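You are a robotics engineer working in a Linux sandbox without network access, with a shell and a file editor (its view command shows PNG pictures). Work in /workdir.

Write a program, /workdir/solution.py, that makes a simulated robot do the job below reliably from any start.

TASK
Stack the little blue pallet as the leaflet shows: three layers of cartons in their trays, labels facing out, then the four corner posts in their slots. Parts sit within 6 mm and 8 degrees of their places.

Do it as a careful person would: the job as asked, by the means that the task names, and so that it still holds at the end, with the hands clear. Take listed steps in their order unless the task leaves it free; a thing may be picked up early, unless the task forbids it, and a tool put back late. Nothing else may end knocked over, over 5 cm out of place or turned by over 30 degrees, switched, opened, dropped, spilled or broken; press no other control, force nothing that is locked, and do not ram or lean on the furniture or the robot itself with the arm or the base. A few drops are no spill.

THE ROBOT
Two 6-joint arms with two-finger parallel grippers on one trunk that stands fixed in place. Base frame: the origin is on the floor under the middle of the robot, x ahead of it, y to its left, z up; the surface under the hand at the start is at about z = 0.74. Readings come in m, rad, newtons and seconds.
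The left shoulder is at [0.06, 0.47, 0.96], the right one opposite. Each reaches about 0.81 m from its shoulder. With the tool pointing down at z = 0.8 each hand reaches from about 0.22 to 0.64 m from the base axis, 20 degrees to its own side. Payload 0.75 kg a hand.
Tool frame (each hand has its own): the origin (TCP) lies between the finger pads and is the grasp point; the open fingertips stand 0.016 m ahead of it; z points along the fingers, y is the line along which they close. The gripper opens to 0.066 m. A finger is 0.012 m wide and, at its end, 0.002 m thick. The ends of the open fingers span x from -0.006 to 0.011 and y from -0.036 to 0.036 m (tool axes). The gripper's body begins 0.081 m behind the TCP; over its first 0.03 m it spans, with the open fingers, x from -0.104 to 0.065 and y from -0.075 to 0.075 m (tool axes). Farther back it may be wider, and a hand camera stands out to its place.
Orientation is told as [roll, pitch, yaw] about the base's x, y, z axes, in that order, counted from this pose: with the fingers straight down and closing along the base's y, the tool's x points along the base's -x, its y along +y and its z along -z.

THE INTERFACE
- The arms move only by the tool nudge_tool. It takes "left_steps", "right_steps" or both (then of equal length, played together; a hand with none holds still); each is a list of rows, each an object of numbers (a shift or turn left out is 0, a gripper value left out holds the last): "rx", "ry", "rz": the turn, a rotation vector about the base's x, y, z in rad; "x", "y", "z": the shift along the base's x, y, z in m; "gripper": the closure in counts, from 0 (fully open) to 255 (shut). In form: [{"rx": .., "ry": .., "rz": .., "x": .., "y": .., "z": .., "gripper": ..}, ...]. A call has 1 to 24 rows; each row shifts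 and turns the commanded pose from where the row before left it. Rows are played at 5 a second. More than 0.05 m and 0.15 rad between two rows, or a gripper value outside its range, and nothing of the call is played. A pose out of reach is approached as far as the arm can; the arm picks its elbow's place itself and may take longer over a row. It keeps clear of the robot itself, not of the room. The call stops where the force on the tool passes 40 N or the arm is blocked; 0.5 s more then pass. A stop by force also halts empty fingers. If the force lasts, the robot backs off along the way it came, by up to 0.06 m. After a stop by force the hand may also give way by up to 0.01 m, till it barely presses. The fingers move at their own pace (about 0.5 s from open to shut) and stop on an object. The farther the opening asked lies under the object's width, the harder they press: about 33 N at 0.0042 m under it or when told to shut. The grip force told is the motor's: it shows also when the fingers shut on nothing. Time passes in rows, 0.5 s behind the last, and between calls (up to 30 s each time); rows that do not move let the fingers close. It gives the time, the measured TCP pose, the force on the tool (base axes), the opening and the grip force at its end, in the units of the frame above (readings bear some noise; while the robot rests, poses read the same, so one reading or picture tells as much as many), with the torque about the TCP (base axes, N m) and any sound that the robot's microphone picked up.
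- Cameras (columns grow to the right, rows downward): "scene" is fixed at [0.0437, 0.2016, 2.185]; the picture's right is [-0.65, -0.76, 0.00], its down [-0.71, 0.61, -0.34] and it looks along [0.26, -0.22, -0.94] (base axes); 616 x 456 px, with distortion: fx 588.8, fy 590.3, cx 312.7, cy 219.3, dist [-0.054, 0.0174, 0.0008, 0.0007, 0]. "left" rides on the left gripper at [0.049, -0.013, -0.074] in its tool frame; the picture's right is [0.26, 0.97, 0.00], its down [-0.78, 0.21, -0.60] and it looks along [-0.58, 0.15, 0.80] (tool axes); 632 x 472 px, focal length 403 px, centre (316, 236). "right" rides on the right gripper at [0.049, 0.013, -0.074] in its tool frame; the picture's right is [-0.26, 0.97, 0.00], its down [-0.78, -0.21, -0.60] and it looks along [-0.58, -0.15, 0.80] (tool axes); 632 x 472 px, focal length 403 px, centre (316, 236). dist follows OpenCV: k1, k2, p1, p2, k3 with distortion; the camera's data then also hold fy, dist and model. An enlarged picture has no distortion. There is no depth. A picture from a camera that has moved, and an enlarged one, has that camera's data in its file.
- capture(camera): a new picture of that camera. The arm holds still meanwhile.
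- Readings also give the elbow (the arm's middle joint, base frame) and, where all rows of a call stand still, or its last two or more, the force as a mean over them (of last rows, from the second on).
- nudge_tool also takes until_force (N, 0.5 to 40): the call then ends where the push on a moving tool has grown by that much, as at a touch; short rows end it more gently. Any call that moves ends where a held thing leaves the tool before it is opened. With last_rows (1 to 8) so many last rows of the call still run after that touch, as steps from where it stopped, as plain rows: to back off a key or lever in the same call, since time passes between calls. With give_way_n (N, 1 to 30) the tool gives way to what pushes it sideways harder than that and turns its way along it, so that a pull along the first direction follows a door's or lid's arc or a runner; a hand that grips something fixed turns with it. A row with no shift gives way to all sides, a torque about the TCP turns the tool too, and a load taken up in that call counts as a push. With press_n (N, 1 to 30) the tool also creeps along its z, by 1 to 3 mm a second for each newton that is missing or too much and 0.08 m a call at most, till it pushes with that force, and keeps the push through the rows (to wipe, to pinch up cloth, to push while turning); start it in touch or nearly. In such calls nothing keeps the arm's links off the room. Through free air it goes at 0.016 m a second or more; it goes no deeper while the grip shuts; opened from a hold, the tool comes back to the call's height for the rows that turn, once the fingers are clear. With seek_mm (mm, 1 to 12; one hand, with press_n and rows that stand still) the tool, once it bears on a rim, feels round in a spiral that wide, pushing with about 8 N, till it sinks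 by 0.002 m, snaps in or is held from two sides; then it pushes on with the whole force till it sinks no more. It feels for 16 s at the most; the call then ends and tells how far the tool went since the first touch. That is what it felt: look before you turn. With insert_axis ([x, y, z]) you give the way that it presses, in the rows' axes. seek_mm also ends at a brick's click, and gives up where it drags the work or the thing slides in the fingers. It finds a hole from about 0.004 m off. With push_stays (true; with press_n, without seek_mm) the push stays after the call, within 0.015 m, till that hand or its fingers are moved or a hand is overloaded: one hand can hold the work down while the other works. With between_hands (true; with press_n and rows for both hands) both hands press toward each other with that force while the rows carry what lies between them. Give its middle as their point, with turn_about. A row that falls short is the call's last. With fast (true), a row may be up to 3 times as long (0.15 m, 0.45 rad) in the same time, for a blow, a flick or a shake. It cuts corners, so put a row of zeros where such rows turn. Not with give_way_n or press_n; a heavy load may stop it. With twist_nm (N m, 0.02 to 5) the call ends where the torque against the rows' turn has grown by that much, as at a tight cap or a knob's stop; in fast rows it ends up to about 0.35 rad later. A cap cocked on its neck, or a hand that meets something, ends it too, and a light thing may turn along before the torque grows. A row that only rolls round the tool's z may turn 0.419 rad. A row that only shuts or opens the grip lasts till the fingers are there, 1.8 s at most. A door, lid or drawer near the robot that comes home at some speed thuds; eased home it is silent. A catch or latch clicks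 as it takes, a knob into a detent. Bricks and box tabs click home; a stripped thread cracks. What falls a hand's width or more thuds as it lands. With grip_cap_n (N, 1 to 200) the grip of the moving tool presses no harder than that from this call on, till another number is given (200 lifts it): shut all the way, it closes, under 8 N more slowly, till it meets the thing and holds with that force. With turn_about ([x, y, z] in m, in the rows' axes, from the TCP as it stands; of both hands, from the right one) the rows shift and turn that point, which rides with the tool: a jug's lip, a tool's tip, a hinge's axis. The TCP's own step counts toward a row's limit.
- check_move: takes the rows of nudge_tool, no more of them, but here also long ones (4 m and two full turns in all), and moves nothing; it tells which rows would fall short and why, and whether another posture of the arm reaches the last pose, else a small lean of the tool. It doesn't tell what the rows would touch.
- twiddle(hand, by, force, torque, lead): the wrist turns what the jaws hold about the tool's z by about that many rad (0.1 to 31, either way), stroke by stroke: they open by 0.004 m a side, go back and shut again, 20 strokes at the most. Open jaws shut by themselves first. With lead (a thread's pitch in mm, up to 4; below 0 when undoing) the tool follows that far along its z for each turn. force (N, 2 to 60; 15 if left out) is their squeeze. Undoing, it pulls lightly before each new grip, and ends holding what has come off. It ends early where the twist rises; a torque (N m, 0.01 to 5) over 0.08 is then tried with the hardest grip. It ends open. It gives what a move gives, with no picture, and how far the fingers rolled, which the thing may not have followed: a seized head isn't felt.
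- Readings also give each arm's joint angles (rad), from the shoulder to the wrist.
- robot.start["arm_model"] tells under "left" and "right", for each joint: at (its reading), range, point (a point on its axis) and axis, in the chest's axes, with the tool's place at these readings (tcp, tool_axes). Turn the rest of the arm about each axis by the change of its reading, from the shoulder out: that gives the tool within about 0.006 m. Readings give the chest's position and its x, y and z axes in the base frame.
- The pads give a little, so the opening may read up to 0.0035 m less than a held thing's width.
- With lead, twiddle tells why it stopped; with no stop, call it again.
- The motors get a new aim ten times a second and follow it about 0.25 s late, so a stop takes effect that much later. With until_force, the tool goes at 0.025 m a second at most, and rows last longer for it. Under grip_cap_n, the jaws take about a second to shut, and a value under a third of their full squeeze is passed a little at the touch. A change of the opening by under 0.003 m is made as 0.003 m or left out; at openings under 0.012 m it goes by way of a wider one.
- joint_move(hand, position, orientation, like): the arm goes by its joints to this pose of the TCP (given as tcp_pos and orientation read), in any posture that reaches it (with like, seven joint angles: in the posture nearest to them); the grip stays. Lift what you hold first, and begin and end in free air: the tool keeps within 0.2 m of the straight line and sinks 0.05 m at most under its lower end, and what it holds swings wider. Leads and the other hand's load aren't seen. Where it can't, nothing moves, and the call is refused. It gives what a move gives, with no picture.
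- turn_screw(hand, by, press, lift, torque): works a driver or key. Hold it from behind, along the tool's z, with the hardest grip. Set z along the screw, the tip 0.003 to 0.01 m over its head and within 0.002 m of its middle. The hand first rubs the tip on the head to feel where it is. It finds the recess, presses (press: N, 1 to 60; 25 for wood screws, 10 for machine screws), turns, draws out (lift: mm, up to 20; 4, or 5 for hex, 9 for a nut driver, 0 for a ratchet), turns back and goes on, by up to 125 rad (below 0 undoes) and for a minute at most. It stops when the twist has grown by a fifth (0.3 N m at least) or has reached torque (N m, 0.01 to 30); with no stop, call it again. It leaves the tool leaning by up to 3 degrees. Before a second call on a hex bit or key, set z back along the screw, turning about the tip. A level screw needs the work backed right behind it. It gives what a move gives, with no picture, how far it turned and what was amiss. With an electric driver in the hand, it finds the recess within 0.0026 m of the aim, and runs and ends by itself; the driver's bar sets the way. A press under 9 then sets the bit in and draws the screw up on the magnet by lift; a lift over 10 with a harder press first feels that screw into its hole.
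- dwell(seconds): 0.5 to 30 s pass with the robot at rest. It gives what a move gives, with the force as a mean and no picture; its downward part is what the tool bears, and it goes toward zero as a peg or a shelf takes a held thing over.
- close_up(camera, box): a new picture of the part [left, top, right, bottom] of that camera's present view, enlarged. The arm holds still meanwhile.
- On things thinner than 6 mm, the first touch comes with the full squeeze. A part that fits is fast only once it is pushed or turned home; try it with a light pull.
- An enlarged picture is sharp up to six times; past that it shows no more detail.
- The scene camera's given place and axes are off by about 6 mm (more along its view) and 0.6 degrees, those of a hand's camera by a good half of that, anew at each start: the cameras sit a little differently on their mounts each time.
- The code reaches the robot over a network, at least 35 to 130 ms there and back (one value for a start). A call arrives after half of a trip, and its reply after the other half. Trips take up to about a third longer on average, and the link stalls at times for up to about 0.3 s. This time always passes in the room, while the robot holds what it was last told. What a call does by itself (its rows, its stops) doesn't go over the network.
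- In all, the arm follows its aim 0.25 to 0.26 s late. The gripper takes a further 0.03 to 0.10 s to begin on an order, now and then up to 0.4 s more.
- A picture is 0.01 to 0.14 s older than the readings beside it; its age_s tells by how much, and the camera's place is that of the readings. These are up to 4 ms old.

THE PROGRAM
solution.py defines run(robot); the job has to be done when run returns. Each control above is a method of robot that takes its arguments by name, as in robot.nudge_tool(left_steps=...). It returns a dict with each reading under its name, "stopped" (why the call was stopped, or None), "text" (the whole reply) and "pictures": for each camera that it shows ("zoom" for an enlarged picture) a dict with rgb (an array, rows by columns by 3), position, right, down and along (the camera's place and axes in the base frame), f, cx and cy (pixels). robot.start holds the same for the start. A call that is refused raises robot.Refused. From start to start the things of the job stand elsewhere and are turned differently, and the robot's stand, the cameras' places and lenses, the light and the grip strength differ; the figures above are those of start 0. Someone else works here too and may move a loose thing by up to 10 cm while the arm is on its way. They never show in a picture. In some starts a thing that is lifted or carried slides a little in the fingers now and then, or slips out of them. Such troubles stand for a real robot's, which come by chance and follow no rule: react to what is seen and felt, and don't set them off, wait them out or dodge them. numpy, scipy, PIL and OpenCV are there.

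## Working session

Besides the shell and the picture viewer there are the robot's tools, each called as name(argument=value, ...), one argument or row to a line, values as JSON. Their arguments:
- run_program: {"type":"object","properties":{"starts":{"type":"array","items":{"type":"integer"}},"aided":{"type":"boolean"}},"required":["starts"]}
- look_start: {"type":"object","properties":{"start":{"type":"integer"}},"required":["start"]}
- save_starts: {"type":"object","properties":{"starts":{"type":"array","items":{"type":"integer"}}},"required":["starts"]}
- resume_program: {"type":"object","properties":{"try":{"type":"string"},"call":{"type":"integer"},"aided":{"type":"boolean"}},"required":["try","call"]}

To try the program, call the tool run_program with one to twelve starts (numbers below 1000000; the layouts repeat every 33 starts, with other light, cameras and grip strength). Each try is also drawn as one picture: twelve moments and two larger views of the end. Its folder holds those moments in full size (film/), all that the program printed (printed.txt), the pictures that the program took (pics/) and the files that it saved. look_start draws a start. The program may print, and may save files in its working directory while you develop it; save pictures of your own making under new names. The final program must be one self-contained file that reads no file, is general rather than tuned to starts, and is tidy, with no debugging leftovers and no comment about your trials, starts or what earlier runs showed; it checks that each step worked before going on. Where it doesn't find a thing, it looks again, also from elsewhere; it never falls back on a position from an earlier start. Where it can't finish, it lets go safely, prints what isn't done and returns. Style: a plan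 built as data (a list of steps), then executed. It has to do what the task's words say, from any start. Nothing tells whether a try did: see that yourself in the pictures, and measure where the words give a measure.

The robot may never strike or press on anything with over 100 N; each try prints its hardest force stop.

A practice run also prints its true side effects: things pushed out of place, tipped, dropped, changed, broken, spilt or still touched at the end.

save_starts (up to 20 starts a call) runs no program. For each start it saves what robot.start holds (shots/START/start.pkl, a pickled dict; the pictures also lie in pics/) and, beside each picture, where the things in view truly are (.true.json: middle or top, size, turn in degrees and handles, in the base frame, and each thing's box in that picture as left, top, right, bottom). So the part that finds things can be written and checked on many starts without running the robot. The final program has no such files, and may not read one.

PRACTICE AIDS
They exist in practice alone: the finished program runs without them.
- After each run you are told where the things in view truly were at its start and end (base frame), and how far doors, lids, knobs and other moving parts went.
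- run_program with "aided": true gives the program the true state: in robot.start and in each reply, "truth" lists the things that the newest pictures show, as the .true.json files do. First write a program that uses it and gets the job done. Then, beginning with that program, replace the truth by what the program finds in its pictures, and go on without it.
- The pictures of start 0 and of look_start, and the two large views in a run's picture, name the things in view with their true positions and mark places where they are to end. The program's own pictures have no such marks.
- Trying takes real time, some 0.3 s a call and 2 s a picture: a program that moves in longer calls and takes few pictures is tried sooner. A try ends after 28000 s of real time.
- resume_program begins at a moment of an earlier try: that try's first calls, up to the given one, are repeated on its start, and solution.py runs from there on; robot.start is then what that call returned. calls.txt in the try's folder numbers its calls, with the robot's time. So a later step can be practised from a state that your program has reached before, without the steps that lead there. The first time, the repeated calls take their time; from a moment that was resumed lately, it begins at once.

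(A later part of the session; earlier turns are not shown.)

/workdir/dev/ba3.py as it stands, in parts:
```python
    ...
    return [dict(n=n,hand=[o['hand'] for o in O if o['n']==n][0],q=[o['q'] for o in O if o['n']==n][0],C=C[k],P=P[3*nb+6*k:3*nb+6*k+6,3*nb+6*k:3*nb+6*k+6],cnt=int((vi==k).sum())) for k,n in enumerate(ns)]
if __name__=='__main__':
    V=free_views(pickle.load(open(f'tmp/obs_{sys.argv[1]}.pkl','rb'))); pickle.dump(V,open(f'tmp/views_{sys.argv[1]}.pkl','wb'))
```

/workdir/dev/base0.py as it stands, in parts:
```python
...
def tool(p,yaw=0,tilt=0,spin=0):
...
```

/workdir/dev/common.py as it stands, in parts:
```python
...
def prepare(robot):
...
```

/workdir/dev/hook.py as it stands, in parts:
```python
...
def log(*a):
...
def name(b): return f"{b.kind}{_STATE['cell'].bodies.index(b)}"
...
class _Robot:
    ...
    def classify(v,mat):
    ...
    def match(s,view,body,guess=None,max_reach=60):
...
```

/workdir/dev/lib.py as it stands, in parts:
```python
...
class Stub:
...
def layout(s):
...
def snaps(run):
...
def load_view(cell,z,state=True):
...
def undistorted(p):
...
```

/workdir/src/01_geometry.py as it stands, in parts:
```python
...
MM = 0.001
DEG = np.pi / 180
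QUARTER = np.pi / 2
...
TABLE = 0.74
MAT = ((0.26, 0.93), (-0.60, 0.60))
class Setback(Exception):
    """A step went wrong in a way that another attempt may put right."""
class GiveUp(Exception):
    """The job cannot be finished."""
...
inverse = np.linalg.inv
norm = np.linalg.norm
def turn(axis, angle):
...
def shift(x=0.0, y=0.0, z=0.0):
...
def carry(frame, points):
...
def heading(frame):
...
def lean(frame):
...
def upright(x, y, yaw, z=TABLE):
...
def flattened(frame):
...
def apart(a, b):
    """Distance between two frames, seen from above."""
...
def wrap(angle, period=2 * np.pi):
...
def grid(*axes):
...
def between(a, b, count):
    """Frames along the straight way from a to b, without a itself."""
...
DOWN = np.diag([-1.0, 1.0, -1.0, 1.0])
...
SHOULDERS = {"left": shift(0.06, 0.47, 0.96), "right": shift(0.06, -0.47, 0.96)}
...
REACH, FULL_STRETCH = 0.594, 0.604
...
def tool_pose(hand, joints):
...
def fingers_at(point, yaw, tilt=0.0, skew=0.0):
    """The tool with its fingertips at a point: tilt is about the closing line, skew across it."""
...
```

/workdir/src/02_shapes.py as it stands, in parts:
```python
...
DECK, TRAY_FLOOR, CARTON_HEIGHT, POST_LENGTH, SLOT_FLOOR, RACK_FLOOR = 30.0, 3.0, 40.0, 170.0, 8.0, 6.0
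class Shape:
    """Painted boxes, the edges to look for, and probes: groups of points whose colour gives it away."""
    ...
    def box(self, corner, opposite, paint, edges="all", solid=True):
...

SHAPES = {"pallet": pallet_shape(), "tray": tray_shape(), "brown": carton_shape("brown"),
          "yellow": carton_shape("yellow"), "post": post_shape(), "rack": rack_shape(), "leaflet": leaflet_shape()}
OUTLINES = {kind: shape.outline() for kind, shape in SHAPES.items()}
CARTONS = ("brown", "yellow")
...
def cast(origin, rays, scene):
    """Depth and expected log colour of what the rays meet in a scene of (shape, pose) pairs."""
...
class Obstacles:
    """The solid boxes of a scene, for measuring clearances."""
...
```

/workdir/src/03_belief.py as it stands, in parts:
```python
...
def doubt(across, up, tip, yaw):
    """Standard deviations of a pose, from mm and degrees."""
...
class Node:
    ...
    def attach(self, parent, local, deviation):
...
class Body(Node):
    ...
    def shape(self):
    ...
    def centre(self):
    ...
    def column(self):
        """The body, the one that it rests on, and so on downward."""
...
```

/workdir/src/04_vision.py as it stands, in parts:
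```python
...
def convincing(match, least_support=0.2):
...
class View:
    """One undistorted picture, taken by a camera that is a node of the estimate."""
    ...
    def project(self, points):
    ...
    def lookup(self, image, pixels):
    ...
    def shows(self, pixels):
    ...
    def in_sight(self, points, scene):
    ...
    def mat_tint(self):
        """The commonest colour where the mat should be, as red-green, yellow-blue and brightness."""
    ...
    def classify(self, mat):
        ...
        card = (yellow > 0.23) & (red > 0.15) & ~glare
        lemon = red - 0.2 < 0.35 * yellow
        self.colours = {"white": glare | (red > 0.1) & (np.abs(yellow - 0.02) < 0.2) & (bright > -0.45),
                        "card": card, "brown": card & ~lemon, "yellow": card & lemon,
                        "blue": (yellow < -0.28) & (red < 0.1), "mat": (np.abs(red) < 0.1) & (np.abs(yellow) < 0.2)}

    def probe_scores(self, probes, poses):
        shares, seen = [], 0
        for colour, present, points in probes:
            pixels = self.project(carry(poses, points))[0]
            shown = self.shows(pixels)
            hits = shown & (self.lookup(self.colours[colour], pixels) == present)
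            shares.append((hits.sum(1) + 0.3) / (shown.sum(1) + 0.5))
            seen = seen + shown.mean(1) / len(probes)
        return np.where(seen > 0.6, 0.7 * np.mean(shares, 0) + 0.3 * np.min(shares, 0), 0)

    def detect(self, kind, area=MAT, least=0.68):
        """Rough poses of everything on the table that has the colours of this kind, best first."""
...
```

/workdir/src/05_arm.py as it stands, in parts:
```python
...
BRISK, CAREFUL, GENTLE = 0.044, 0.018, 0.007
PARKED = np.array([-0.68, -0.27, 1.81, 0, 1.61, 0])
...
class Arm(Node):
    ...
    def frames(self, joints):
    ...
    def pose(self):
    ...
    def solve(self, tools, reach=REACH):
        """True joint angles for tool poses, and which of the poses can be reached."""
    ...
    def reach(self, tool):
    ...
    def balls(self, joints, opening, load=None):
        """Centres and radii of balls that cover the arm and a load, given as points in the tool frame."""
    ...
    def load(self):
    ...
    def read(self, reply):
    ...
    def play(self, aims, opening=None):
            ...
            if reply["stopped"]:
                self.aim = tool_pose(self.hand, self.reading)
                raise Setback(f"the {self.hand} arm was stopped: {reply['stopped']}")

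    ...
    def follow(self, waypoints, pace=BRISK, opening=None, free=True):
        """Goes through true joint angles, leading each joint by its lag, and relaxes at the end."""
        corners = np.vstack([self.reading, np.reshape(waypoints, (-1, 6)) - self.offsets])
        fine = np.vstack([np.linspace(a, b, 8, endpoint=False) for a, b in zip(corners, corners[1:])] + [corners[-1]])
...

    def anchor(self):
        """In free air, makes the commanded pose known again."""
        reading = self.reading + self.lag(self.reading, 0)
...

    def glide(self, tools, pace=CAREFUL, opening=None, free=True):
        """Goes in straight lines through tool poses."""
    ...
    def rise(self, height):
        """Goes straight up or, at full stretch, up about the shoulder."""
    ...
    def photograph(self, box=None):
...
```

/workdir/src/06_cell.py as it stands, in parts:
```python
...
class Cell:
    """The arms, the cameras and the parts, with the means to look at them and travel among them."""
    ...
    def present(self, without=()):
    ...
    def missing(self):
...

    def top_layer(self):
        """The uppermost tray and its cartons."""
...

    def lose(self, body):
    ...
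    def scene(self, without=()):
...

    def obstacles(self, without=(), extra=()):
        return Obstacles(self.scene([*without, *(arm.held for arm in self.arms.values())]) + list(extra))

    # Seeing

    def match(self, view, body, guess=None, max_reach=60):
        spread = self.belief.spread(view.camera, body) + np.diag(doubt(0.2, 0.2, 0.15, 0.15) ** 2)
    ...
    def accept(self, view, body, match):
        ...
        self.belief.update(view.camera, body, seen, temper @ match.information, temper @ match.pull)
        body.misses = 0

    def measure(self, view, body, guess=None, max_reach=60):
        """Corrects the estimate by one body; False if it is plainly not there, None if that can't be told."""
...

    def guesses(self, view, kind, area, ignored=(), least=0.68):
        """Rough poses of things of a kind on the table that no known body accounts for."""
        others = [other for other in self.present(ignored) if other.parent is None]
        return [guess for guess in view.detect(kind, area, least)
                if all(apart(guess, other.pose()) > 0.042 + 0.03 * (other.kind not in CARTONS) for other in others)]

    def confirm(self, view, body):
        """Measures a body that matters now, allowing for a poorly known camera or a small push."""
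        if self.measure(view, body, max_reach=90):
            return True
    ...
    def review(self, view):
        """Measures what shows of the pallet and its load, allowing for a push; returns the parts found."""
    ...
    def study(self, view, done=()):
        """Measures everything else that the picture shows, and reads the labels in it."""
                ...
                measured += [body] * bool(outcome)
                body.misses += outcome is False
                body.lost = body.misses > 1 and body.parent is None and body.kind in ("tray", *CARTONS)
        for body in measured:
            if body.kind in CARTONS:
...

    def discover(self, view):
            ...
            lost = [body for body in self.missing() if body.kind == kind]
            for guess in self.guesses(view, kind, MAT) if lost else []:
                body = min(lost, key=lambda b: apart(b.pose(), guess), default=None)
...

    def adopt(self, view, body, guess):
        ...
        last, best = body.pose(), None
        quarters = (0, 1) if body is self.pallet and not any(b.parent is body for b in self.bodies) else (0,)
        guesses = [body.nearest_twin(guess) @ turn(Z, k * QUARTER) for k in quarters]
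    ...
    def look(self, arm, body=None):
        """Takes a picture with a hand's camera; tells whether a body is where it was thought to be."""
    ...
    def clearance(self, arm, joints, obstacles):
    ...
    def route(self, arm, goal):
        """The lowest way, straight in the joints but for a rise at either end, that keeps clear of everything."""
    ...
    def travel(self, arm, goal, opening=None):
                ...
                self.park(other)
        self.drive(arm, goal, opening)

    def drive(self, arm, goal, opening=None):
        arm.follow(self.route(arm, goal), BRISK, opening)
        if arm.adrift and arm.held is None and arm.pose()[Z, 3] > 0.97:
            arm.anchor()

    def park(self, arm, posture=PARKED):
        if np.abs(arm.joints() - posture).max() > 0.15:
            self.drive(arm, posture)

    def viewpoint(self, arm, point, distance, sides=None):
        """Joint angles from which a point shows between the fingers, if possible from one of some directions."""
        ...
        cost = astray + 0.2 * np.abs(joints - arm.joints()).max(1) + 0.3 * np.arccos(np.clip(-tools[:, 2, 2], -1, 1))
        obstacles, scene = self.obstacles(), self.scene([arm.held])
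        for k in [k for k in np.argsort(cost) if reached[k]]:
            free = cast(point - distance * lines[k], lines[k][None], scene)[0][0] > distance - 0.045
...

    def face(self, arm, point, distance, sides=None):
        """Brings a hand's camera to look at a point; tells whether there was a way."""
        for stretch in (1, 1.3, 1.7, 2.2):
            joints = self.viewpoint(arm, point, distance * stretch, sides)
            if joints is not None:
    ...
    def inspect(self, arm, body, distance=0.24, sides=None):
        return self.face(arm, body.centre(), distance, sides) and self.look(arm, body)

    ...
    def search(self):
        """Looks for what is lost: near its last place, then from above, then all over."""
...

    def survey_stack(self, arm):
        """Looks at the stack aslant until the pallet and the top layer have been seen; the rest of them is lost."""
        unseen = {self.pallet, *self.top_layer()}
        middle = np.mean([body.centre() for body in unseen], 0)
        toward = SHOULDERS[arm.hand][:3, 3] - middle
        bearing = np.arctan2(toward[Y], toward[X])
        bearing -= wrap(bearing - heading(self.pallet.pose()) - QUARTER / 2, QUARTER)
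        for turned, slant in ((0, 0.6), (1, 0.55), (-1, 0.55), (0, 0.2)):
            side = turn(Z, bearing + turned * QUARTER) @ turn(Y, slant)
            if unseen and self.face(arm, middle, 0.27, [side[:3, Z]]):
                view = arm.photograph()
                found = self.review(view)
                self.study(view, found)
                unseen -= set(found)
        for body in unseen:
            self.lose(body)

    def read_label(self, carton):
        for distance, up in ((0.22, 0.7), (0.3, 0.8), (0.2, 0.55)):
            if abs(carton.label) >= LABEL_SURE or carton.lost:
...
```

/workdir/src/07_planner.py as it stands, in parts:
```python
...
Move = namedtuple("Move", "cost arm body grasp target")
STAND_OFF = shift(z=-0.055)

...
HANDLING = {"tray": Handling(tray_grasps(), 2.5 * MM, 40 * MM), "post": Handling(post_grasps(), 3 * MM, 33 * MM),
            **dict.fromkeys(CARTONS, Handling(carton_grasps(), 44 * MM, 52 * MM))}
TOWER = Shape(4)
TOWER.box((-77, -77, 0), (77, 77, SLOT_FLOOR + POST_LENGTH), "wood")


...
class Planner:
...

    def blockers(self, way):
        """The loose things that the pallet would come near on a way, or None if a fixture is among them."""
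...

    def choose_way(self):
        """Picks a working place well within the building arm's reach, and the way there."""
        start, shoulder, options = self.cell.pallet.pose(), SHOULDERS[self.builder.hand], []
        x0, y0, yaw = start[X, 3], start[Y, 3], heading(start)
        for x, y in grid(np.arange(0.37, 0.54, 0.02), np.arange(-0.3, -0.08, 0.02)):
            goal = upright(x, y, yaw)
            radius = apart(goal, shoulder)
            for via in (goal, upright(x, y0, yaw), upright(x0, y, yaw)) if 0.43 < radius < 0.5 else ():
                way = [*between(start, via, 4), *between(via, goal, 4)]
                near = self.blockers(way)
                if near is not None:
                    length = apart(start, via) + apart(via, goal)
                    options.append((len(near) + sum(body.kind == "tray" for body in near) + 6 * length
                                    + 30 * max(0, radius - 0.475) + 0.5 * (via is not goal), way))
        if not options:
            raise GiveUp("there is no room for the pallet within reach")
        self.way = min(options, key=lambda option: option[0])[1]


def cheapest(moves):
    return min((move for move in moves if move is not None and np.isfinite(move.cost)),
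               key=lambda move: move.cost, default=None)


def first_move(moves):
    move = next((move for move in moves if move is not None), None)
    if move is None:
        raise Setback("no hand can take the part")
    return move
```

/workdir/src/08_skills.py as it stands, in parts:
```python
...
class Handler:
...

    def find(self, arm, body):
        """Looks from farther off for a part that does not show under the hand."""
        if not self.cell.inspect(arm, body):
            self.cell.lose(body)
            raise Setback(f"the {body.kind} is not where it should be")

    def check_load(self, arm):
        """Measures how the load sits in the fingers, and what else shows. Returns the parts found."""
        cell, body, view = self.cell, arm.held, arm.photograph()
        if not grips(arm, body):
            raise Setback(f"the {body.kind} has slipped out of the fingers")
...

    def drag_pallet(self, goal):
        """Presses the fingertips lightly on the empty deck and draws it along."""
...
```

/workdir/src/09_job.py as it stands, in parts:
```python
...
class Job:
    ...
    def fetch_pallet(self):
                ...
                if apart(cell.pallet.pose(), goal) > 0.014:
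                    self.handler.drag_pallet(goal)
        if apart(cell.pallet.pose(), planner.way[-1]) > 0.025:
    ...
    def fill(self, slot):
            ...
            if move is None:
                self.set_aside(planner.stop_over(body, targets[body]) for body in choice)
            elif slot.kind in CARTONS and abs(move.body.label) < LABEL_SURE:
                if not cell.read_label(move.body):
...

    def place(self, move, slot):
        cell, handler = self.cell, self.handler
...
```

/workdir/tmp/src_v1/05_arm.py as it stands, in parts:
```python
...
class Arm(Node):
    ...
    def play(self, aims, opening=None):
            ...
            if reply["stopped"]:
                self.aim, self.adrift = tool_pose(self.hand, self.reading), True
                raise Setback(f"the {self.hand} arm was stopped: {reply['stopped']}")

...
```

```bash
cd /workdir && awk '$1>=202 && $1<=240' runs/017_start6/log.txt | grep -E "tray5|VIEW|SETB|gap" | cut -c1-130; awk '$1>=330 && $1<=372' runs/017_start3/log.txt | grep -E "brown14|VIEW|SETB|gap" | cut -c1-130; awk '$1>=593 && $1<=625' runs/017_start3/log.txt | grep -E "yellow6|VIEW|SETB|gap" | cut -c1-130; awk '$1>=128 && $1<=175' runs/017_start14/log.txt | grep -E "pallet|VIEW|SETB|gap|DRAG" | cut -c1-130
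```

```text
 202.4 c102 VIEW 33 cam right
 202.4 c102     tray5     ok sh 0.89 su 0.79 L 353 chi  0.9 [ 0.39 -0.06  0.29  0.01 -0.03 -0.01]
 202.4 c103 VIEW 34 cam scene
 202.4 c103     tray5     ok sh 0.90 su 0.85 L 1128 chi  0.0 [ 0.03 -0.    0.02 -0.02 -0.01 -0.  ]
 202.4 c103 PICK right tray5 [ 0.6  -0.17] tilt 0 
 210.8 c106 VIEW 35 cam right
 210.8 c106     tray5     NO sh 0.00 su 0.01 L 193 chi  0.0 [ 0.  0. -0.  0.  0. -0.]
 210.8 c106     tray5     ok sh 0.67 su 0.34 L  88 chi  0.5 [ 2.08 -0.    0.    0.    0.    1.85]
 217.2 c110 SETBACK the fingers do not get round the tray
 219.9 c113 VIEW 36 cam scene
 219.9 c113     tray5     NO sh 0.09 su 0.20 L 493 chi  0.0 [ 0.02  0.    0.03  0.01 -0.02 -0.14]
 219.9 c113 PICK right tray5 [ 0.6  -0.17] tilt 0 
 227.7 c116 VIEW 37 cam right
 227.7 c116     tray5     NO sh 0.02 su 0.01 L 289 chi  0.0 [ 0.01 -0.8  -0.02 -0.01 -0.    0.06]
 227.7 c116     tray5     NO sh 0.58 su 0.03 L 294 chi  8.5 [9.76 8.99 0.19 0.06 0.06 0.24]
 231.3 c118 VIEW 38 cam right
 231.3 c118     tray5     NO sh 0.35 su 0.01 L 819 chi  7.2 [ 9.66 -0.15 -0.74 -0.22  0.03  0.09]
 231.3 c118     tray5     NO sh 0.35 su 0.01 L 819 chi  7.2 [ 9.66 -0.15 -0.75 -0.22  0.03  0.09]
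 231.3 c118     tray5     NO sh 0.35 su 0.01 L 819 chi  4.3 [ 9.7  -0.13 -0.8  -0.25  0.04  0.12]
 231.3 c118 LOSE tray5
 231.3 c118 SETBACK the tray is not where it should be
 231.3 c119 VIEW 39 cam scene
 231.3 c119     tray5     ok sh 0.88 su 0.81 L 727 chi  0.1 [ 6.81 -2.75  0.01 -0.02 -0.02  3.8 ]
 231.3 c119 ADOPT tray5 True [ 0.61 -0.1 ]
 231.3 c119 PICK right tray5 [ 0.62 -0.1 ] tilt 12 
 330.9 c179 VIEW 51 cam right
 330.9 c180 VIEW 52 cam scene
 330.9 c180     brown14   ok sh 0.96 su 0.83 L 591 chi  0.0 [ 0.05 -0.   -0.02 -0.    0.01 -0.01]
 330.9 c180 PICK right brown14 [ 0.56 -0.48] tilt 0 
 340.0 c183 VIEW 53 cam right
 340.0 c183     brown14   ok sh 1.00 su 1.00 L 321 chi  0.1 [ 0.13  0.09  0.05 -0.01  0.   -0.01]
 347.1 c187 SETBACK the fingers do not get round the brown
 355.7 c191 VIEW 54 cam right
 355.7 c192 VIEW 55 cam scene
 355.7 c192     brown14   NO sh 0.04 su 0.08 L 591 chi  0.0 [ 0.04  0.   -0.01  0.    0.01  0.  ]
 355.7 c192 PICK right brown14 [ 0.56 -0.48] tilt 0 
 363.8 c195 VIEW 56 cam right
 363.8 c195     brown14   NO sh 0.00 su 0.01 L 325 chi  0.0 [ 0.  0.  0. -0.  0.  0.]
 363.8 c195     brown14   NO sh 0.17 su 0.02 L 317 chi  5.5 [ 0.   -9.32  0.06  0.03  0.    1.07]
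 366.4 c197 VIEW 57 cam right
 366.4 c197     brown14   NO sh 0.29 su 0.01 L 424 chi  5.9 [ 0.01 -9.77  0.08  0.03 -0.01 -0.24]
 366.4 c197     brown14   NO sh 0.29 su 0.01 L 424 chi  5.9 [ 0.01 -9.78  0.08  0.03 -0.01 -0.24]
 366.4 c197     brown14   NO sh 0.29 su 0.01 L 424 chi  3.0 [ 0.01 -9.8   0.08  0.03 -0.01 -0.24]
 366.4 c197 LOSE brown14
 366.4 c197 SETBACK the brown is not where it should be
 593.9 c331 VIEW 90 cam right
 593.9 c331     yellow6   ok sh 0.82 su 0.63 L 191 chi  0.9 [ 0.27 -0.17  0.14 -0.04 -0.    0.03]
 593.9 c332 VIEW 91 cam scene
 593.9 c332 PICK right yellow6 [ 0.39 -0.39] tilt 0 
 603.1 c335 VIEW 92 cam right
 603.1 c335     yellow6   ok sh 1.00 su 1.00 L 321 chi  0.1 [-0.02 -0.02  0.06 -0.   -0.    0.04]
 606.8 c337 SETBACK a pose is out of the right arm's reach
 610.9 c340 VIEW 93 cam right
 610.9 c340     yellow6   ok sh 0.99 su 0.97 L 282 chi  1.6 [-1.07 -0.11 -0.63 -0.19  0.51  0.27]
 617.8 c345 VIEW 94 cam right
 617.8 c345     yellow6   ok sh 1.00 su 1.00 L 321 chi  0.7 [ 1.3   0.58  0.11 -0.01  0.01  0.33]
 617.8 c345   released yellow6 [-0.36  0.36  0.03 -0.01  0.02  0.21]
 621.1 c347 VIEW 95 cam right
 621.1 c348 VIEW 96 cam scene
 621.1 c348     yellow6   ok sh 1.00 su 1.00 L 167 chi  0.2 [-0.21 -0.   -0.07  0.   -0.03 -0.  ]
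 621.1 c348 PICK right yellow6 [ 0.38 -0.4 ] tilt 0 
 624.9 c350 VIEW 97 cam right
 624.9 c350     yellow6   ok sh 1.00 su 1.00 L 335 chi  0.5 [ 0.25  0.18  0.12 -0.02  0.    0.  ]
 128.2 c60 VIEW 22 cam right
 128.2 c61 VIEW 23 cam scene
 128.2 c61     pallet0   ok sh 0.88 su 0.65 L 1859 chi  0.1 [ 0.02 -0.   -0.01  0.    0.01  0.05]
 136.6 c64 VIEW 24 cam right
 136.6 c64     pallet0   ok sh 0.98 su 0.85 L 1005 chi  5.0 [-0.67  0.3   0.35  0.13  0.1   0.04]
 148.7 c69 VIEW 25 cam right
 148.7 c69     pallet0   NO sh 0.19 su 0.03 L 1600 chi  2.9 [10.04 -7.19 -0.32  0.03 -0.01 -8.17]
 148.7 c69     pallet0   NO sh 0.22 su 0.03 L 1740 chi 30.2 [  3.23 -54.8   -0.23  -0.03  -0.05  -8.12]
 148.7 c69     pallet0   NO sh 0.19 su 0.03 L 1596 chi  2.6 [10.05 -7.17 -0.38  0.09 -0.02 -8.18]
 148.7 c69 SETBACK the pallet did not follow the hand
 148.7 c70 VIEW 26 cam scene
 148.7 c70 SEARCH ['pallet0']
 151.7 c72 VIEW 27 cam right
 151.7 c72     pallet0   ok sh 1.00 su 0.94 L 1605 chi  0.8 [-2.83  1.88 -0.21  0.12 -0.1  -0.79]
 151.7 c72     pallet0   NO sh 0.50 su 0.25 L 1599 chi  1.5 [ 1.88  2.68 -0.51  0.02 -0.07 -0.71]
 151.7 c72 ADOPT pallet0 True [ 0.45 -0.03]
 160.7 c74 VIEW 28 cam right
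 160.7 c74     pallet0   ok sh 0.99 su 0.96 L 490 chi  0.2 [ 0.1   0.03 -0.01  0.05 -0.03  0.05]
 165.7 c77   gap 1.8
 167.8 c79 VIEW 29 cam right
 174.4 c84 VIEW 30 cam right
 174.4 c84     pallet0   ok sh 0.97 su 0.87 L 149 chi  1.5 [ 0.09  0.46  0.2  -0.07 -0.02  0.03]
 174.4 c85 VIEW 31 cam scene
 174.4 c85     pallet0   ok sh 0.91 su 0.71 L 1842 chi  0.4 [-0.08 -0.13 -0.04  0.04 -0.02  0.01]
```

```bash
cd /workdir && cat > tmp/slides2.py <<'E'
import glob,re,numpy as np
np.set_printoptions(precision=1,suppress=True,linewidth=200)
for f in sorted(glob.glob('/workdir/runs/01[6-9]_start*/log.txt')+glob.glob('/workdir/runs/02*_start*/log.txt')):
    held=None; A=[];B=[]; k=0
    for l in open(f):
        m=re.search(r'PICK \w+ (\w+)',l)
        if m: cand=m.group(1); held=None; rough='ROUGH' in l
        if '  gap' in l and 'finger' not in l and not rough: held=cand; k=0
        if 'released' in l or 'SETBACK' in l or 'sink' in l: held=None
        m=re.match(r' *([\d.]+) c\d+ +(\w+) +(ok) sh.*\[(.*)\]',l)
        if m and m.group(2)==held and held[0] in 'by':
            v=np.array(m.group(4).split(),float); (B if k else A).append([np.hypot(v[0],v[2]),abs(v[4])]); k+=1
    if B: print(f.split('/')[3],'first',len(A),np.median(A,0),np.max(A,0),'later',len(B),np.median(B,0),np.max(B,0))
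E
python tmp/slides2.py
```

```text
016_start1 first 1 [1.8 0.4] [1.8 0.4] later 1 [1.5 0. ] [1.5 0. ]
016_start12 first 16 [1. 1.] [1.8 1.5] later 28 [0.6 0.1] [1.9 0.5]
016_start5 first 28 [0.9 0.6] [1.9 1.4] later 78 [0.5 0.2] [2.6 6.2]
016_start7 first 5 [0.8 0.8] [1.8 1. ] later 6 [0.5 0. ] [1.3 0.1]
016_start9 first 2 [1.9 0.5] [2.3 0.7] later 2 [1.5 0. ] [1.9 0. ]
017_start0 first 10 [0.7 0.2] [1.  0.5] later 7 [0.2 0.1] [0.3 0.3]
017_start1 first 10 [0.9 0.4] [2.5 1.6] later 8 [0.4 0.1] [0.5 0.4]
017_start11 first 10 [0.6 0.3] [2.3 1.1] later 7 [0.1 0.1] [0.3 0.2]
017_start14 first 11 [0.5 0.2] [1.1 0.5] later 8 [0.1 0.1] [0.2 0.3]
017_start2 first 11 [1.  0.4] [3.  1.3] later 8 [0.2 0.1] [0.7 0.7]
017_start3 first 11 [1.1 0.5] [1.4 0.7] later 8 [0.4 0.1] [0.5 0.2]
017_start6 first 13 [1.  0.3] [1.5 0.7] later 8 [0.3 0.1] [0.4 0.3]
017_start7 first 9 [0.9 0.3] [1.1 0.7] later 8 [0.2 0.1] [0.3 0.2]
017_start9 first 18 [0.9 0.3] [2.4 1.2] later 9 [0.3 0.1] [0.4 0.2]
```

```bash
cd /workdir && cp -r src tmp/src_v3 && python - <<'E'
import re
def sub(f,a,b,n=1):
    s=open(f).read(); assert s.count(a)>=1,(f,a); open(f,'w').write(s.replace(a,b,n))
f='src/04_vision.py'
sub(f,"lemon = red - 0.2 < 0.35 * yellow","lemon = yellow - red / 2 > 0.41")
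sub(f,'''"blue": (yellow < -0.28) & (red < 0.1), "mat": (np.abs(red) < 0.1) & (np.abs(yellow) < 0.2)}
''','''"blue": (yellow < -0.28) & (red < 0.1),
                        "mat": (np.abs(red) < 0.07) & (np.abs(yellow) < 0.15) & ~glare}

    def vacancy(self, shape, pose, others):
        """The share of a shape's image that shows the bare mat instead."""
        corners = np.clip(self.project(carry(pose, shape.corners()))[0], 0, self.size)
        pixels = grid(*np.linspace(corners.min(0), corners.max(0), 18).T)
        eye, rays = self.camera.pose()[:3, 3], self.rays(pixels)
        own = self.shows(pixels) & (cast(eye, rays, [(shape, pose)])[0] < cast(eye, rays, others)[0])
        return np.count_nonzero(self.lookup(self.colours["mat"], pixels[own])) / (own.sum() + 20)
''')
f='src/05_arm.py'
sub(f,'''                self.aim = tool_pose(self.hand, self.reading)
                raise''','''                self.aim, self.adrift = tool_pose(self.hand, self.reading), True
                raise''')
sub(f,'''        corners = np.vstack([self.reading, np.reshape(waypoints''','''        if self.adrift:
            self.anchor()
        corners = np.vstack([self.reading, np.reshape(waypoints''')
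sub(f,'"""In free air, makes the commanded pose known again."""','"""Makes the commanded pose known again, without moving the arm."""')
f='src/06_cell.py'
sub(f,'''        self.drive(arm, goal, opening)

    def drive(self, arm, goal, opening=None):
        arm.follow(self.route(arm, goal), BRISK, opening)
        if arm.adrift and arm.held is None and arm.pose()[Z, 3] > 0.97:
            arm.anchor()
''','''        arm.follow(self.route(arm, goal), BRISK, opening)
''')
sub(f,"self.drive(arm, posture)","arm.follow(self.route(arm, posture))")
E
cat > tmp/vac.py <<'E'
exec(open('/workdir/dev/lib.py').read())
import collections
V=collections.defaultdict(list)
for r in ['017_start%d'%s for s in (0,1,2,3,6,7,9,11,14)]+['016_start12','016_start5']:
    s=int(r.split('start')[1]); S=snaps(r); cell=Cell(Stub(s)); _STATE['cell']=cell; keys=[k for k in sorted(S) if 16<k<110]
    for n in keys[::2]+[35,53,55,56]:
        if n not in S: continue
        v,d=load_view(cell,S[n])
        for b in cell.present():
            if v.frames(b):
                x=v.vacancy(b.shape,b.pose(),cell.scene([b])); V[b.kind].append(x)
                if x>.12: print(r,n,name(b),'%.2f'%x,'cam',d['cam'],type(b.parent).__name__)
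for k,x in V.items(): print(k,len(x),np.percentile(x,[50,90,99,99.7]))
E
python tmp/vac.py | tail -60
```

```text
017_start2 33 yellow9 0.46 cam 7 NoneType
017_start3 55 brown14 0.53 cam 8 NoneType
017_start3 57 brown14 0.74 cam 7 NoneType
017_start3 83 brown11 0.24 cam 7 NoneType
017_start3 55 brown14 0.53 cam 8 NoneType
017_start3 56 brown14 0.75 cam 7 NoneType
017_start6 31 pallet0 0.35 cam 7 NoneType
017_start6 35 tray5 0.34 cam 7 NoneType
017_start6 37 tray5 0.61 cam 7 NoneType
017_start6 35 tray5 0.34 cam 7 NoneType
017_start7 23 pallet0 0.13 cam 7 NoneType
017_start9 83 brown11 0.90 cam 7 NoneType
017_start11 63 brown13 0.82 cam 7 NoneType
017_start14 25 pallet0 0.47 cam 7 NoneType
rack 155 [0. 0. 0. 0.]
yellow 821 [0.   0.   0.02 0.03]
brown 1875 [0.   0.   0.03 0.35]
post 515 [0.   0.   0.02 0.04]
pallet 384 [0.   0.02 0.12 0.32]
leaflet 189 [0.   0.01 0.01 0.01]
tray 809 [0.   0.   0.04 0.22]
```

```bash
cd /workdir && cat > tmp/ed.py <<'E'
def sub(f,a,b,n=1):
    f='/workdir/src/'+[x for x in __import__('os').listdir('/workdir/src') if x.startswith(f)][0]
    s=open(f).read(); assert s.count(a)>=1,(f,a); open(f,'w').write(s.replace(a,b,n))
def func(f,start,new):
    """replaces the def that begins with `start` (with its indentation) by new text"""
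    import re
    f='/workdir/src/'+[x for x in __import__('os').listdir('/workdir/src') if x.startswith(f)][0]
    L=open(f).read().split('\n'); i=[k for k,l in enumerate(L) if l.startswith(start)]; assert len(i)==1,(f,start,i); i=i[0]
    ind=len(start)-len(start.lstrip()); j=i+1
    while j<len(L) and (not L[j].strip() or len(L[j])-len(L[j].lstrip())>ind): j+=1
    while not L[j-1].strip(): j-=1
    L[i:j]=new.strip('\n').split('\n') if new else []
    if not new: del L[i]
    open(f,'w').write('\n'.join(L))
E
python - <<'E'
exec(open('/workdir/tmp/ed.py').read())
func('06','    def measure(','''
    def vacancy(self, view, body, pose):
        return view.vacancy(body.shape, pose, self.scene([body]))

    def measure(self, view, body, guess=None, max_reach=60):
        """Corrects the estimate by one body; False if it is plainly not there, None if that can't be told."""
        match = self.match(view, body, guess, max_reach)
        if match is None:
            return None
        if self.vacancy(view, body, match.pose) > 0.15:
            return False
        if convincing(match, 0 if isinstance(body.parent, Arm) else 0.2):
            self.accept(view, body, match)
            return True
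        return False if match.length > 0.1 and match.share < 0.45 else None
''')
sub('06','        body.misses = 0\n','        body.lost, body.misses = False, 0\n')
func('06','    def guesses(','''
    def guesses(self, view, kind, area, ignored=(), least=0.68):
        """Rough poses of things of a kind on the table that no known body accounts for."""
        scene = self.scene(ignored)
        others, top = Obstacles(scene, table=False), SHAPES[kind].probes[0][2]
        return [guess for guess in view.detect(kind, area, least)
                if others.clearance(carry(guess, grid((0,), (0,), (0.003,)))) > 0.012
                and view.in_sight(np.vstack([carry(guess @ turn(Z, yaw), top) for yaw in (0, np.pi)]), scene).mean() > 0.3]
''')
sub('06','''                body.misses += outcome is False
                body.lost = body.misses > 1 and body.parent is None and body.kind in ("tray", *CARTONS)
''','''                if outcome is False and body.parent is None:
                    body.misses += body.kind in ("tray", *CARTONS)
                    if body.misses > 1 or self.vacancy(view, body, body.pose()) > 0.25:
                        self.lose(body)
''')
sub('06','''            for guess in self.guesses(view, kind, MAT) if lost else []:''','''            least = 0.5 if kind == "pallet" and self.laden() else 0.68
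            for guess in self.guesses(view, kind, MAT, least=least) if lost else []:''')
sub('06','''if body is self.pallet and not any(b.parent is body for b in self.bodies) else''','''if body is self.pallet and not self.laden() else''')
sub('06','''    def top_layer(self):''','''    def laden(self):
        return any(body.parent is self.pallet for body in self.bodies)

    def top_layer(self):''')
func('06','    def obstacles(','''
    def obstacles(self, without=(), extra=()):
        """What the arms must keep clear of. A stack that is lost from sight still stands somewhere near."""
        ghost = [(TOWER, self.pallet.pose())] * (self.pallet.lost and self.laden())
        return Obstacles(self.scene([*without, *(arm.held for arm in self.arms.values())]) + list(extra) + ghost)
''')
sub('07','''TOWER = Shape(4)
TOWER.box((-77, -77, 0), (77, 77, SLOT_FLOOR + POST_LENGTH), "wood")
''','')
sub('02','''SHAPES = {''','''def tower_shape():
    """The room that the finished stack takes up."""
    shape = Shape(4)
    shape.box((-77, -77, 0), (77, 77, SLOT_FLOOR + POST_LENGTH), "wood")
    return shape


TOWER = tower_shape()
SHAPES = {''')
sub('06','def viewpoint(self, arm, point, distance, sides=None):','def viewpoint(self, arm, point, distance, sides, subject):')
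sub('06','''        obstacles, scene = self.obstacles(), self.scene([arm.held])
''','''        obstacles = self.obstacles()
        scene = self.scene([arm.held, *(body for body in self.bodies if subject in body.column())])
''')
sub('06','def face(self, arm, point, distance, sides=None):','def face(self, arm, point, distance, sides=None, subject=None):')
sub('06','"""Brings a hand\'s camera to look at a point; tells whether there was a way."""','"""Brings a hand\'s camera to look at a point, which may lie within a subject; tells whether there was a way."""')
sub('06','distance * stretch, sides)','distance * stretch, sides, subject)')
sub('06','return self.face(arm, body.centre(), distance, sides) and','return self.face(arm, body.centre(), distance, sides, body.column()[-1]) and')
func('06','    def survey_stack(','''
    def survey_stack(self, arm):
        """Looks at the stack aslant until the pallet and the top layer have been seen; what never shows is lost."""
        wanted, seen, views = [self.pallet, *self.top_layer()], [], 0
        middle = np.mean([body.centre() for body in wanted], 0) * 0.7 + self.pallet.centre() * 0.3
        toward = SHOULDERS[arm.hand][:3, 3] - middle
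        bearing = np.arctan2(toward[Y], toward[X])
        bearing -= wrap(bearing - heading(self.pallet.pose()) - QUARTER / 2, QUARTER)
        for turned, slant in ((0, 0.6), (1, 0.55), (-1, 0.55), (0, 0.2)):
            side = turn(Z, bearing + turned * QUARTER) @ turn(Y, slant)
            if set(wanted) - set(seen) and self.face(arm, middle, middle[Z] - TABLE + 0.23, [side[:3, Z]], self.pallet):
                view = arm.photograph()
                found = self.review(view)
                self.study(view, found)
                seen, views = seen + found, views + 1
        gone = set(wanted) - {part for body in seen for part in body.column()} if views > 1 else ()
        for body in [body for body in gone if body.parent not in gone]:
            self.lose(body)
''')
func('08','    def find(','''
    def find(self, arm, body):
        """Looks from farther off for a part that does not show under the hand."""
        base = body.column()[-1]
        before = base.pose()
        if not self.cell.inspect(arm, body):
            if base is body or not base.lost and apart(base.pose(), before) < 0.01:
                self.cell.lose(body)
            raise Setback(f"the {body.kind} is not where it should be")
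''')
# planner
func('07','    def blockers(','''
    def footprint_gaps(self, shape, way, bodies):
        """Seen from above, how near a shape comes to each of some bodies on a way."""
        swept = Obstacles([(shape, pose) for pose in way], table=False)
        outlines = (carry(body.pose(), OUTLINES[body.kind]) * [1, 1, 0] + [0, 0, TABLE + 0.01] for body in bodies)
        return np.array([swept.clearance(points, limit=0.1) for points in outlines])

    def blockers(self, way):
        """The loose things that the pallet would come near on a way, or None if a fixture is among them."""
        bodies = [body for body in self.cell.present([self.cell.pallet]) if body.parent is None]
        passing, final = (self.footprint_gaps(SHAPES["pallet"], poses, bodies) for poses in (way, way[-1:]))
        fixed = np.array([body.kind in ("rack", "leaflet") for body in bodies])
        near = np.where(fixed, (passing < 0.012) | (final < 0.06), (passing < 0.008) | (final < 0.018))
        return None if (near & fixed).any() else list(itertools.compress(bodies, near))
''')
func('07','    def choose_way(','''
    def choose_way(self):
        """Picks a working place well within the building arm's reach, and the way there."""
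        start, shoulder, options = self.cell.pallet.pose(), SHOULDERS[self.builder.hand], []
        x0, y0, yaw = start[X, 3], start[Y, 3], heading(start)
        for x, y in grid(np.arange(0.355, 0.54, 0.015), np.arange(-0.3, 0, 0.015)):
            goal = upright(x, y, yaw)
            radius, front = apart(goal, shoulder), carry(goal, OUTLINES["pallet"])[:, X].min()
            if not 0.43 < radius < 0.54 or front < MAT[X][0] + 0.005:
                continue
            cramped = max(0.0, 0.09 - self.footprint_gaps(SHAPES["pallet"], [goal], [self.cell.rack])[0])
            for via in (goal, upright(x, y0, yaw), upright(x0, y, yaw)):
                way = [*between(start, via, 4), *between(via, goal, 4)]
                near = self.blockers(way)
                if near is not None:
                    cost = len(near) + sum(body.kind == "tray" for body in near) + 0.5 * (via is not goal)
                    cost += 6 * (apart(start, via) + apart(via, goal)) + 150 * cramped
                    options.append((cost + 30 * max(0, radius - 0.475) + 150 * max(0, radius - 0.5), way))
        if not options:
            raise GiveUp("there is no room for the pallet within reach")
        self.way = min(options, key=lambda option: option[0])[1]

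    def stroke(self, body, goal):
        """The best way to draw a body to a goal with the fingertips pressed on its top, or None."""
        start, obstacles = body.pose(), self.cell.obstacles([body])
        travel = (goal - start)[:3, 3]
        ahead = travel / norm(travel)
        leads, opening = ((0.02, 0, 0.04, 0.06), 0.05) if body is self.cell.pallet else ((-0.014, -0.007), 0.0)
        top = start[:3, 3] + [0, 0, body.shape.high[:, Z].max()]
        along = shift(*np.outer(travel + 0.006 * ahead, np.linspace(0, 1, 5)))
        choices = grid(leads, np.arange(0, 56, 5) * DEG, (0, -0.2, 0.2, -0.4, 0.4, -0.7, 0.7))
        costs = choices[:, 1] + np.abs(choices[:, 2]) + 30 * np.abs(choices[:, 0] - leads[0])
        strokes = []
        for arm in self.cell.arms.values():
            outward = top - SHOULDERS[arm.hand][:3, 3]
            tools = np.array([along @ fingers_at(top + lead * ahead + [0, 0, 0.005 * np.sin(tilt)],
                                                 np.arctan2(outward[Y], outward[X]) + turned, tilt)
                              for lead, tilt, turned in choices])
            joints, reached = arm.solve(np.concatenate([tools, shift(z=0.04) @ tools[:, ::4]], 1), REACH - 0.002)
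            for k in [k for k in np.argsort(costs) if reached[k].all()]:
                centres, radii = arm.balls(joints[k], opening)
                if obstacles.clearance(centres, radii).min() > 0.006:
                    strokes.append(Stroke(costs[k] + (arm is not self.builder), arm, body, tools[k], opening))
                    break
        return cheapest(strokes)

    def draw_in(self, carton):
        """The best stroke that brings a far carton to where it can be taken, or at least nearer, or None."""
        start, others = carton.pose(), [body for body in self.cell.present([carton]) if body.parent is None]
        room = np.minimum(0.006, 0.8 * self.footprint_gaps(carton.shape, [start], others))
        plain = [grasp for grasp in HANDLING[carton.kind].grasps if not grasp.rough]
        options = []
        for length, bearing in grid((0.04, 0.07, 0.1, 0.14), np.arange(0, 360, 20) * DEG):
            goal = shift(length * np.cos(bearing), length * np.sin(bearing)) @ start
            far, was = (min(apart(pose, shoulder) for shoulder in SHOULDERS.values()) for pose in (goal, start))
            if far < was + 0.01 and (self.footprint_gaps(carton.shape, between(start, goal, 5), others) > room).all():
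                taking = min((self.costs(arm, carton, goal, plain, slack=-0.008) + [grasp.cost for grasp in plain]).min()
                             for arm in self.cell.arms.values())
                if np.isfinite(taking) or far < was - 0.02:
                    sideways = abs(np.sin(bearing - heading(start)))
                    options.append((min(taking, 15) + 40 * (far - was) + 20 * length + 2 * sideways, goal))
        strokes = (self.stroke(carton, goal) for _, goal in sorted(options, key=lambda option: option[0]))
        return next((stroke for stroke in strokes if stroke is not None), None)
''')
sub('07','STAND_OFF =','Stroke = namedtuple("Stroke", "cost arm body tools opening")\nSTAND_OFF =')
func('08','    def drag_pallet(','''
    def drag(self, stroke):
        """Presses the fingertips lightly on top of a body and draws it along."""
        cell, (_, arm, body, tools, opening) = self.cell, stroke
        start = body.pose()
        cell.travel(arm, arm.reach(raised(tools[0], 0.04)), max(opening, 0.04))
        if not cell.look(arm, body):
            self.find(arm, body)
            cell.travel(arm, arm.reach(raised(tools[0], 0.04)), max(opening, 0.04))
        if apart(body.pose(), start) > 0.012:
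            raise Setback(f"the {body.kind} is not where it was")
        tools = shift(*(body.pose() - start)[:3, 3]) @ tools
        arm.glide(raised(tools[0], 0.012), opening=opening)
        arm.glide([raised(tools[0], 0.004), raised(tools[0], -0.009)], free=False)
        arm.glide(raised(tools, -0.009), 0.012, free=False)
        body.attach(None, flattened(shift(*(arm.pose() - tools[0])[:3, 3]) @ body.pose()), doubt(10, 0.3, 0.15, 8))
        arm.rise(0.04)
        if not cell.inspect(arm, body, 0.28):
            cell.lose(body)
            raise Setback(f"the {body.kind} did not follow the hand")
''')
sub('09','self.handler.drag_pallet(goal)','self.handler.drag(first_move([planner.stroke(cell.pallet, goal)]))')
sub('09','''                self.set_aside(planner.stop_over(body, targets[body]) for body in choice)
''','''                self.bring_nearer(choice, targets)
''')
sub('09','''    def place(self, move, slot):''','''    def bring_nearer(self, choice, targets):
        """Moves one of some parts to a better place on the table: by carrying it or, if none can be, by drawing it."""
        move = next(filter(None, (self.planner.stop_over(body, targets[body]) for body in choice)), None)
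        if move is not None:
            self.set_aside([move])
        else:
            far = [body for body in choice if body.kind in CARTONS and body.parent is None]
            self.handler.drag(first_move(self.planner.draw_in(body) for body in far))

    def place(self, move, slot):''')
E
cat > dev/sim.py <<'E'
# offline: run the real job logic on true layouts with ideal handling, without the robot
exec(open('/workdir/dev/lib.py').read())
racks=pickle.load(open('/workdir/tmp/racks.pkl','rb'))
def true_cell(s,cell=None,noise=0,rng=None):
    cell=cell or Cell(Stub(s)); _STATE['cell']=cell
    L={}
    for t in layout(s): L[(t['name'],round(t['centre'][0],2),round(t['centre'][1],2))]=t
    v=View(undistorted(cell.scene_picture),cell.overhead); v.classify(v.mat_tint())
    C=[t for t in L.values() if 'carton' in t['name']]; ys=[]
    for t in C:
        P=carry(upright(*t['centre'][:2],t['yaw']*DEG),grid((-30,-15,0,15,30),(-15,-9,9,15),(40,))*MM); px=v.project(P)[0]
        y,b=v.lookup(v.colours['yellow'],px).sum(),v.lookup(v.colours['brown'],px).sum(); ys.append((y-b)/(y+b+2)-t['centre'][1])
    yel=set(np.argsort(ys)[-4:])
    for t in L.values():
        kind='pallet' if 'pallet' in t['name'] else 'tray' if 'tray' in t['name'] else 'yellow' if C.index(t) in yel else 'brown'
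        b=[b for b in cell.missing() if b.kind==kind]
        if not b: print('extra',t); continue
        b=b[0]; b.lost=False; b.local=upright(*t['centre'][:2],t['yaw']*DEG); b.label=-3
    for b,k in((cell.rack,'rack'),(cell.leaflet,'leaflet')):
        b.local=flattened(racks[s%33][k]); b.lost=False
    if cell.leaflet.local[0,3]<.5: cell.leaflet.local=upright(.71,0.03,0)
    return cell
def tag(arm,b,g): return f"{arm.hand[0]}{name(b)[0]}{name(b)[-2:].lstrip('wnyt')}{'R' if g.rough else ''}"
OUT=[]
class Ideal(Handler):
    def pick(s,arm,b,g):
        s.tag=tag(arm,b,g); arm.reading=arm.reach(b.pose()@g.tool@STAND_OFF); b.attach(arm,inverse(g.square),np.zeros(6)); arm.held=b
    def put(s,arm,parent,pose,mark):
        b=arm.held; arm.held=None; b.attach(parent,pose if parent is None else inverse(parent.pose())@pose,np.zeros(6)); OUT.append(mark+s.tag); arm.reading=PARKED
    def set_down(s,arm,spot): s.put(arm,None,spot,'~')
    def stack_tray(s,arm,sup,seat): s.put(arm,sup,s.cell.pallet.pose()@seat,'')
    stack_carton=insert_post=stack_tray
    def drag(s,st):
        d=(st.tools[-1]-st.tools[0])[:3,3]; d*=1-.006/norm(d); st.body.local=shift(*d)@st.body.local
        OUT.append(f"DRAG-{st.arm.hand[0]}-{name(st.body)}({norm(d)*1000:.0f}mm,side{abs(d@st.body.local[:3,1])/norm(d):.1f},tilt{lean(st.tools[0]@DOWN)/DEG:.0f})" if st.body.kind!='pallet' else '>')
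def simulate(s,prepare=None):
    t0=time.time(); OUT.clear(); plan=make_plan(); job=Job(Stub(s),[p.slot for p in plan if p.slot]); cell=true_cell(s,job.cell)
    job.handler=Ideal(cell,job.planner); job.account_for_all=lambda:0; cell.survey_stack=lambda a:0
    for a in cell.arms.values(): a.reading=PARKED
    if prepare: prepare(cell)
    try:
        for p in plan[1:-1]: p.action(job,*[p.slot]*(p.slot is not None))
    except (Setback,GiveUp) as e: OUT.append(f'STUCK {p.name}: {e}')
    g=cell.pallet.pose(); print(s,'lost%d'%len(cell.missing()),'r%.3f'%apart(g,SHOULDERS['right']),*[o for o in OUT if o[0] in '~>DSl' or 'R' in o],'n',len(OUT),'t%.0f'%(time.time()-t0),flush=True)
    return job
if __name__=='__main__':
    for s in eval(sys.argv[1]): simulate(s)
E
(python dev/sim.py "range(0,33,2)" > tmp/s0.txt 2>&1 &) ; timeout 560 python dev/sim.py "range(1,33,2)" > tmp/s1.txt 2>&1; sleep 15; cat tmp/s0.txt tmp/s1.txt | sort -n | cut -c1-230
```

```text
0 lost0 r0.490 ~rb10 ~rb16 > lb17 lb15 lt3 ly9 lt5 ~lb12 lb11 DRAG-r-brown13(140mm,side1.0,tilt45) ~rp18R ~rp21R n 26 t19
1 lost0 r0.478 ~rb11 ~rb16 > lt3 lt5 ~lb14 ~lb15 lb12 lb13 n 24 t18
2 lost0 r0.468 ~ry6 ~rb10 > > lb14 lt3 lt5 lb16 ~lb15 lb11 ~lb12 ~rp21R n 26 t15
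3 lost0 r0.469 ~rb10 ~rb11 ~rb16 > > lb17 lt3 ~ly9 lt5 lb15 ~rb14R lb13 lb12 n 26 t25
4 lost0 r0.505 ~ry8 ~rb16 ~lb17 > lb14 lb13 lt3 ~ry6R lt5 lb15 ~lb10R lb10 ~lb12 lb12 n 26 t28
5 lost0 r0.505 ~ry8 ~rb11 > lb16 lb14 lt3 lt5 ~lb15 lb13 lb12 ~rp21R n 24 t24
6 lost0 r0.477 ~rb10 ~rb11 ~rb15 > > ~lb17 lt3 ~ry9R STUCK carton 4 of layer 2: no hand can take the part n 17 t21
7 lost0 r0.490 ~rb11 > lb17 lb16 lt3 lt5 lb14 lb15 lb13 lb12 ~rp21R n 22 t15
8 lost0 r0.479 ~rb11 ~rb16 > > lb15 lt3 ly9 lt5 ~rb10R lb12 lb17 lb13 n 24 t19
9 lost0 r0.467 ~rb10 ~rb11 > ~lb17 lt3 lt5 ~lb14 lb15 ~lb13 ~lb12 n 26 t25
10 lost0 r0.467 ~rt4 ~ry6 ~rb10 ~rb13 > lb15 lt3 lt5 ~lb17 ~lb14 lb11 ~lb12 n 27 t28
11 lost0 r0.493 ~ry8 ~rb11 > lb16 lb15 lt3 ~ry9R lt5 lb14 lb12 lb13 ~rb10R n 24 t18
12 lost0 r0.478 ~rb11 ~rb16 > lb17 lt3 lt5 lb14 ~lb15 ~lb13 ~lb12 ~rp18R ~rp21R n 27 t22
13 lost0 r0.502 ~ry9 ~rb10 ~rb11 ~rb16 ~rb17 > > lb15 lb14 lt3 lt5 lb12 ~lb13 lb13 ~rp18R ~rp21R n 29 t29
14 lost0 r0.479 ~ry9 ~rb10 > > lb17 lb14 lt3 ~ry8R lt5 ~lb15 lb12 lb13 n 25 t20
15 lost0 r0.478 ~rt4 ~rb10 ~rb11 ~rb16 > lb14 lt3 lt5 ~lb15 lb13 lb12 ~rp18R ~rp21R STUCK post 3: no hand can take the part n 26 t22
16 lost0 r0.477 ~rb10 ~rb11 ~rb15 > > lb16 lt3 lt5 ~lb17 ~lb14 lb13 ~lb12 n 27 t25
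17 lost0 r0.481 ~rt4 ~ry9 ~rb10 ~rb11 ~rb16 > lt3 lb12 ~ry6R lt5 ~lb17 lb15 lb14 ~lb13 ~rp21R n 29 t36
18 lost0 r0.481 ~rt4 ~ry7 ~ry9 ~rb10 ~rb11 ~rb17 > lb16 lb14 lb15 lt3 ~ry6R lt5 lb13 lb12 n 27 t28
19 lost0 r0.478 ~ry6 ~rb10 ~rb14 > lb17 lt3 lt5 ~lb15 lb11 ~lb12 ~rp18R ~rp21R n 27 t23
20 lost0 r0.493 ~rb10 ~rb11 ~rb16 > lb14 lb17 lt3 ~ry9 lt5 lb15 lb13 lb12 n 24 t23
21 lost0 r0.468 ~rt4 ~ry6 ~rb11 > ~lb17 ~lb10R lt3 lt5 lb16 ~lb14 ~lb12 ~lb13 n 28 t31
22 lost0 r0.467 ~rb11 ~rb17 > lt3 ~ry7 lt5 ~lb15 lb16 ~lb12 n 25 t20
23 lost0 r0.502 ~rt4 ~ry6 ~ry8 ~rb10 ~rb16 > lt3 lb17 lb14 lb15 lt5 lb11 lb12 n 25 t24
24 lost0 r0.490 ~rb10 ~rb11 ~rb16 > lt3 ly9 lt5 lb15 lb13 ~lb12 n 24 t20
25 lost0 r0.479 ~rb10 ~rb11 ~rb17 > lb15 lt3 ~ry6R ~ry7R lt5 lb14 ~lb16 lb13 ~lb12 n 27 t20
26 lost0 r0.499 ~rt4 ~rb10 ~rb11 > ~lb16 lt3 ~ry8 lt5 lb14 ~lb15 ~lb12 ~lb13 n 28 t30
27 lost0 r0.470 ~rt4 ~ry7 ~rb10 > lt3 lt5 ~lb16 ~lb17 ~lb12 ~lb13 n 27 t23
28 lost0 r0.479 ~rb15 > lb13 lt3 ~ry6R lt5 lb14 ~lb16 lb17 lb12 ~rp21R n 24 t16
29 lost0 r0.478 ~ry6 ~rb10 ~rb14 ~rb17 > > lb16 lt3 ~ry9R lt5 ~lb15 lb11 ~lb12 ~rp18R ~rp21R n 30 t28
30 lost0 r0.481 ~ry9 ~rb10R ~rb11 > > lb17 lb14 lt3 ~ry8R lt5 lb15 ~lb16R lb12 lb13 n 26 t24
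31 lost0 r0.469 ~rt4 ~ry6 ~rb10 ~rb13 > lb17 lb16 lt3 lt5 lb15 ~lb14R lb12 ~lb11 ~rp18R n 27 t22
32 lost0 r0.468 ~ry9 ~rb11 > ~lb16 lb14 lt3 lt5 ~lb17 ~lb15 ~lb12 ~lb13 n 27 t20
```

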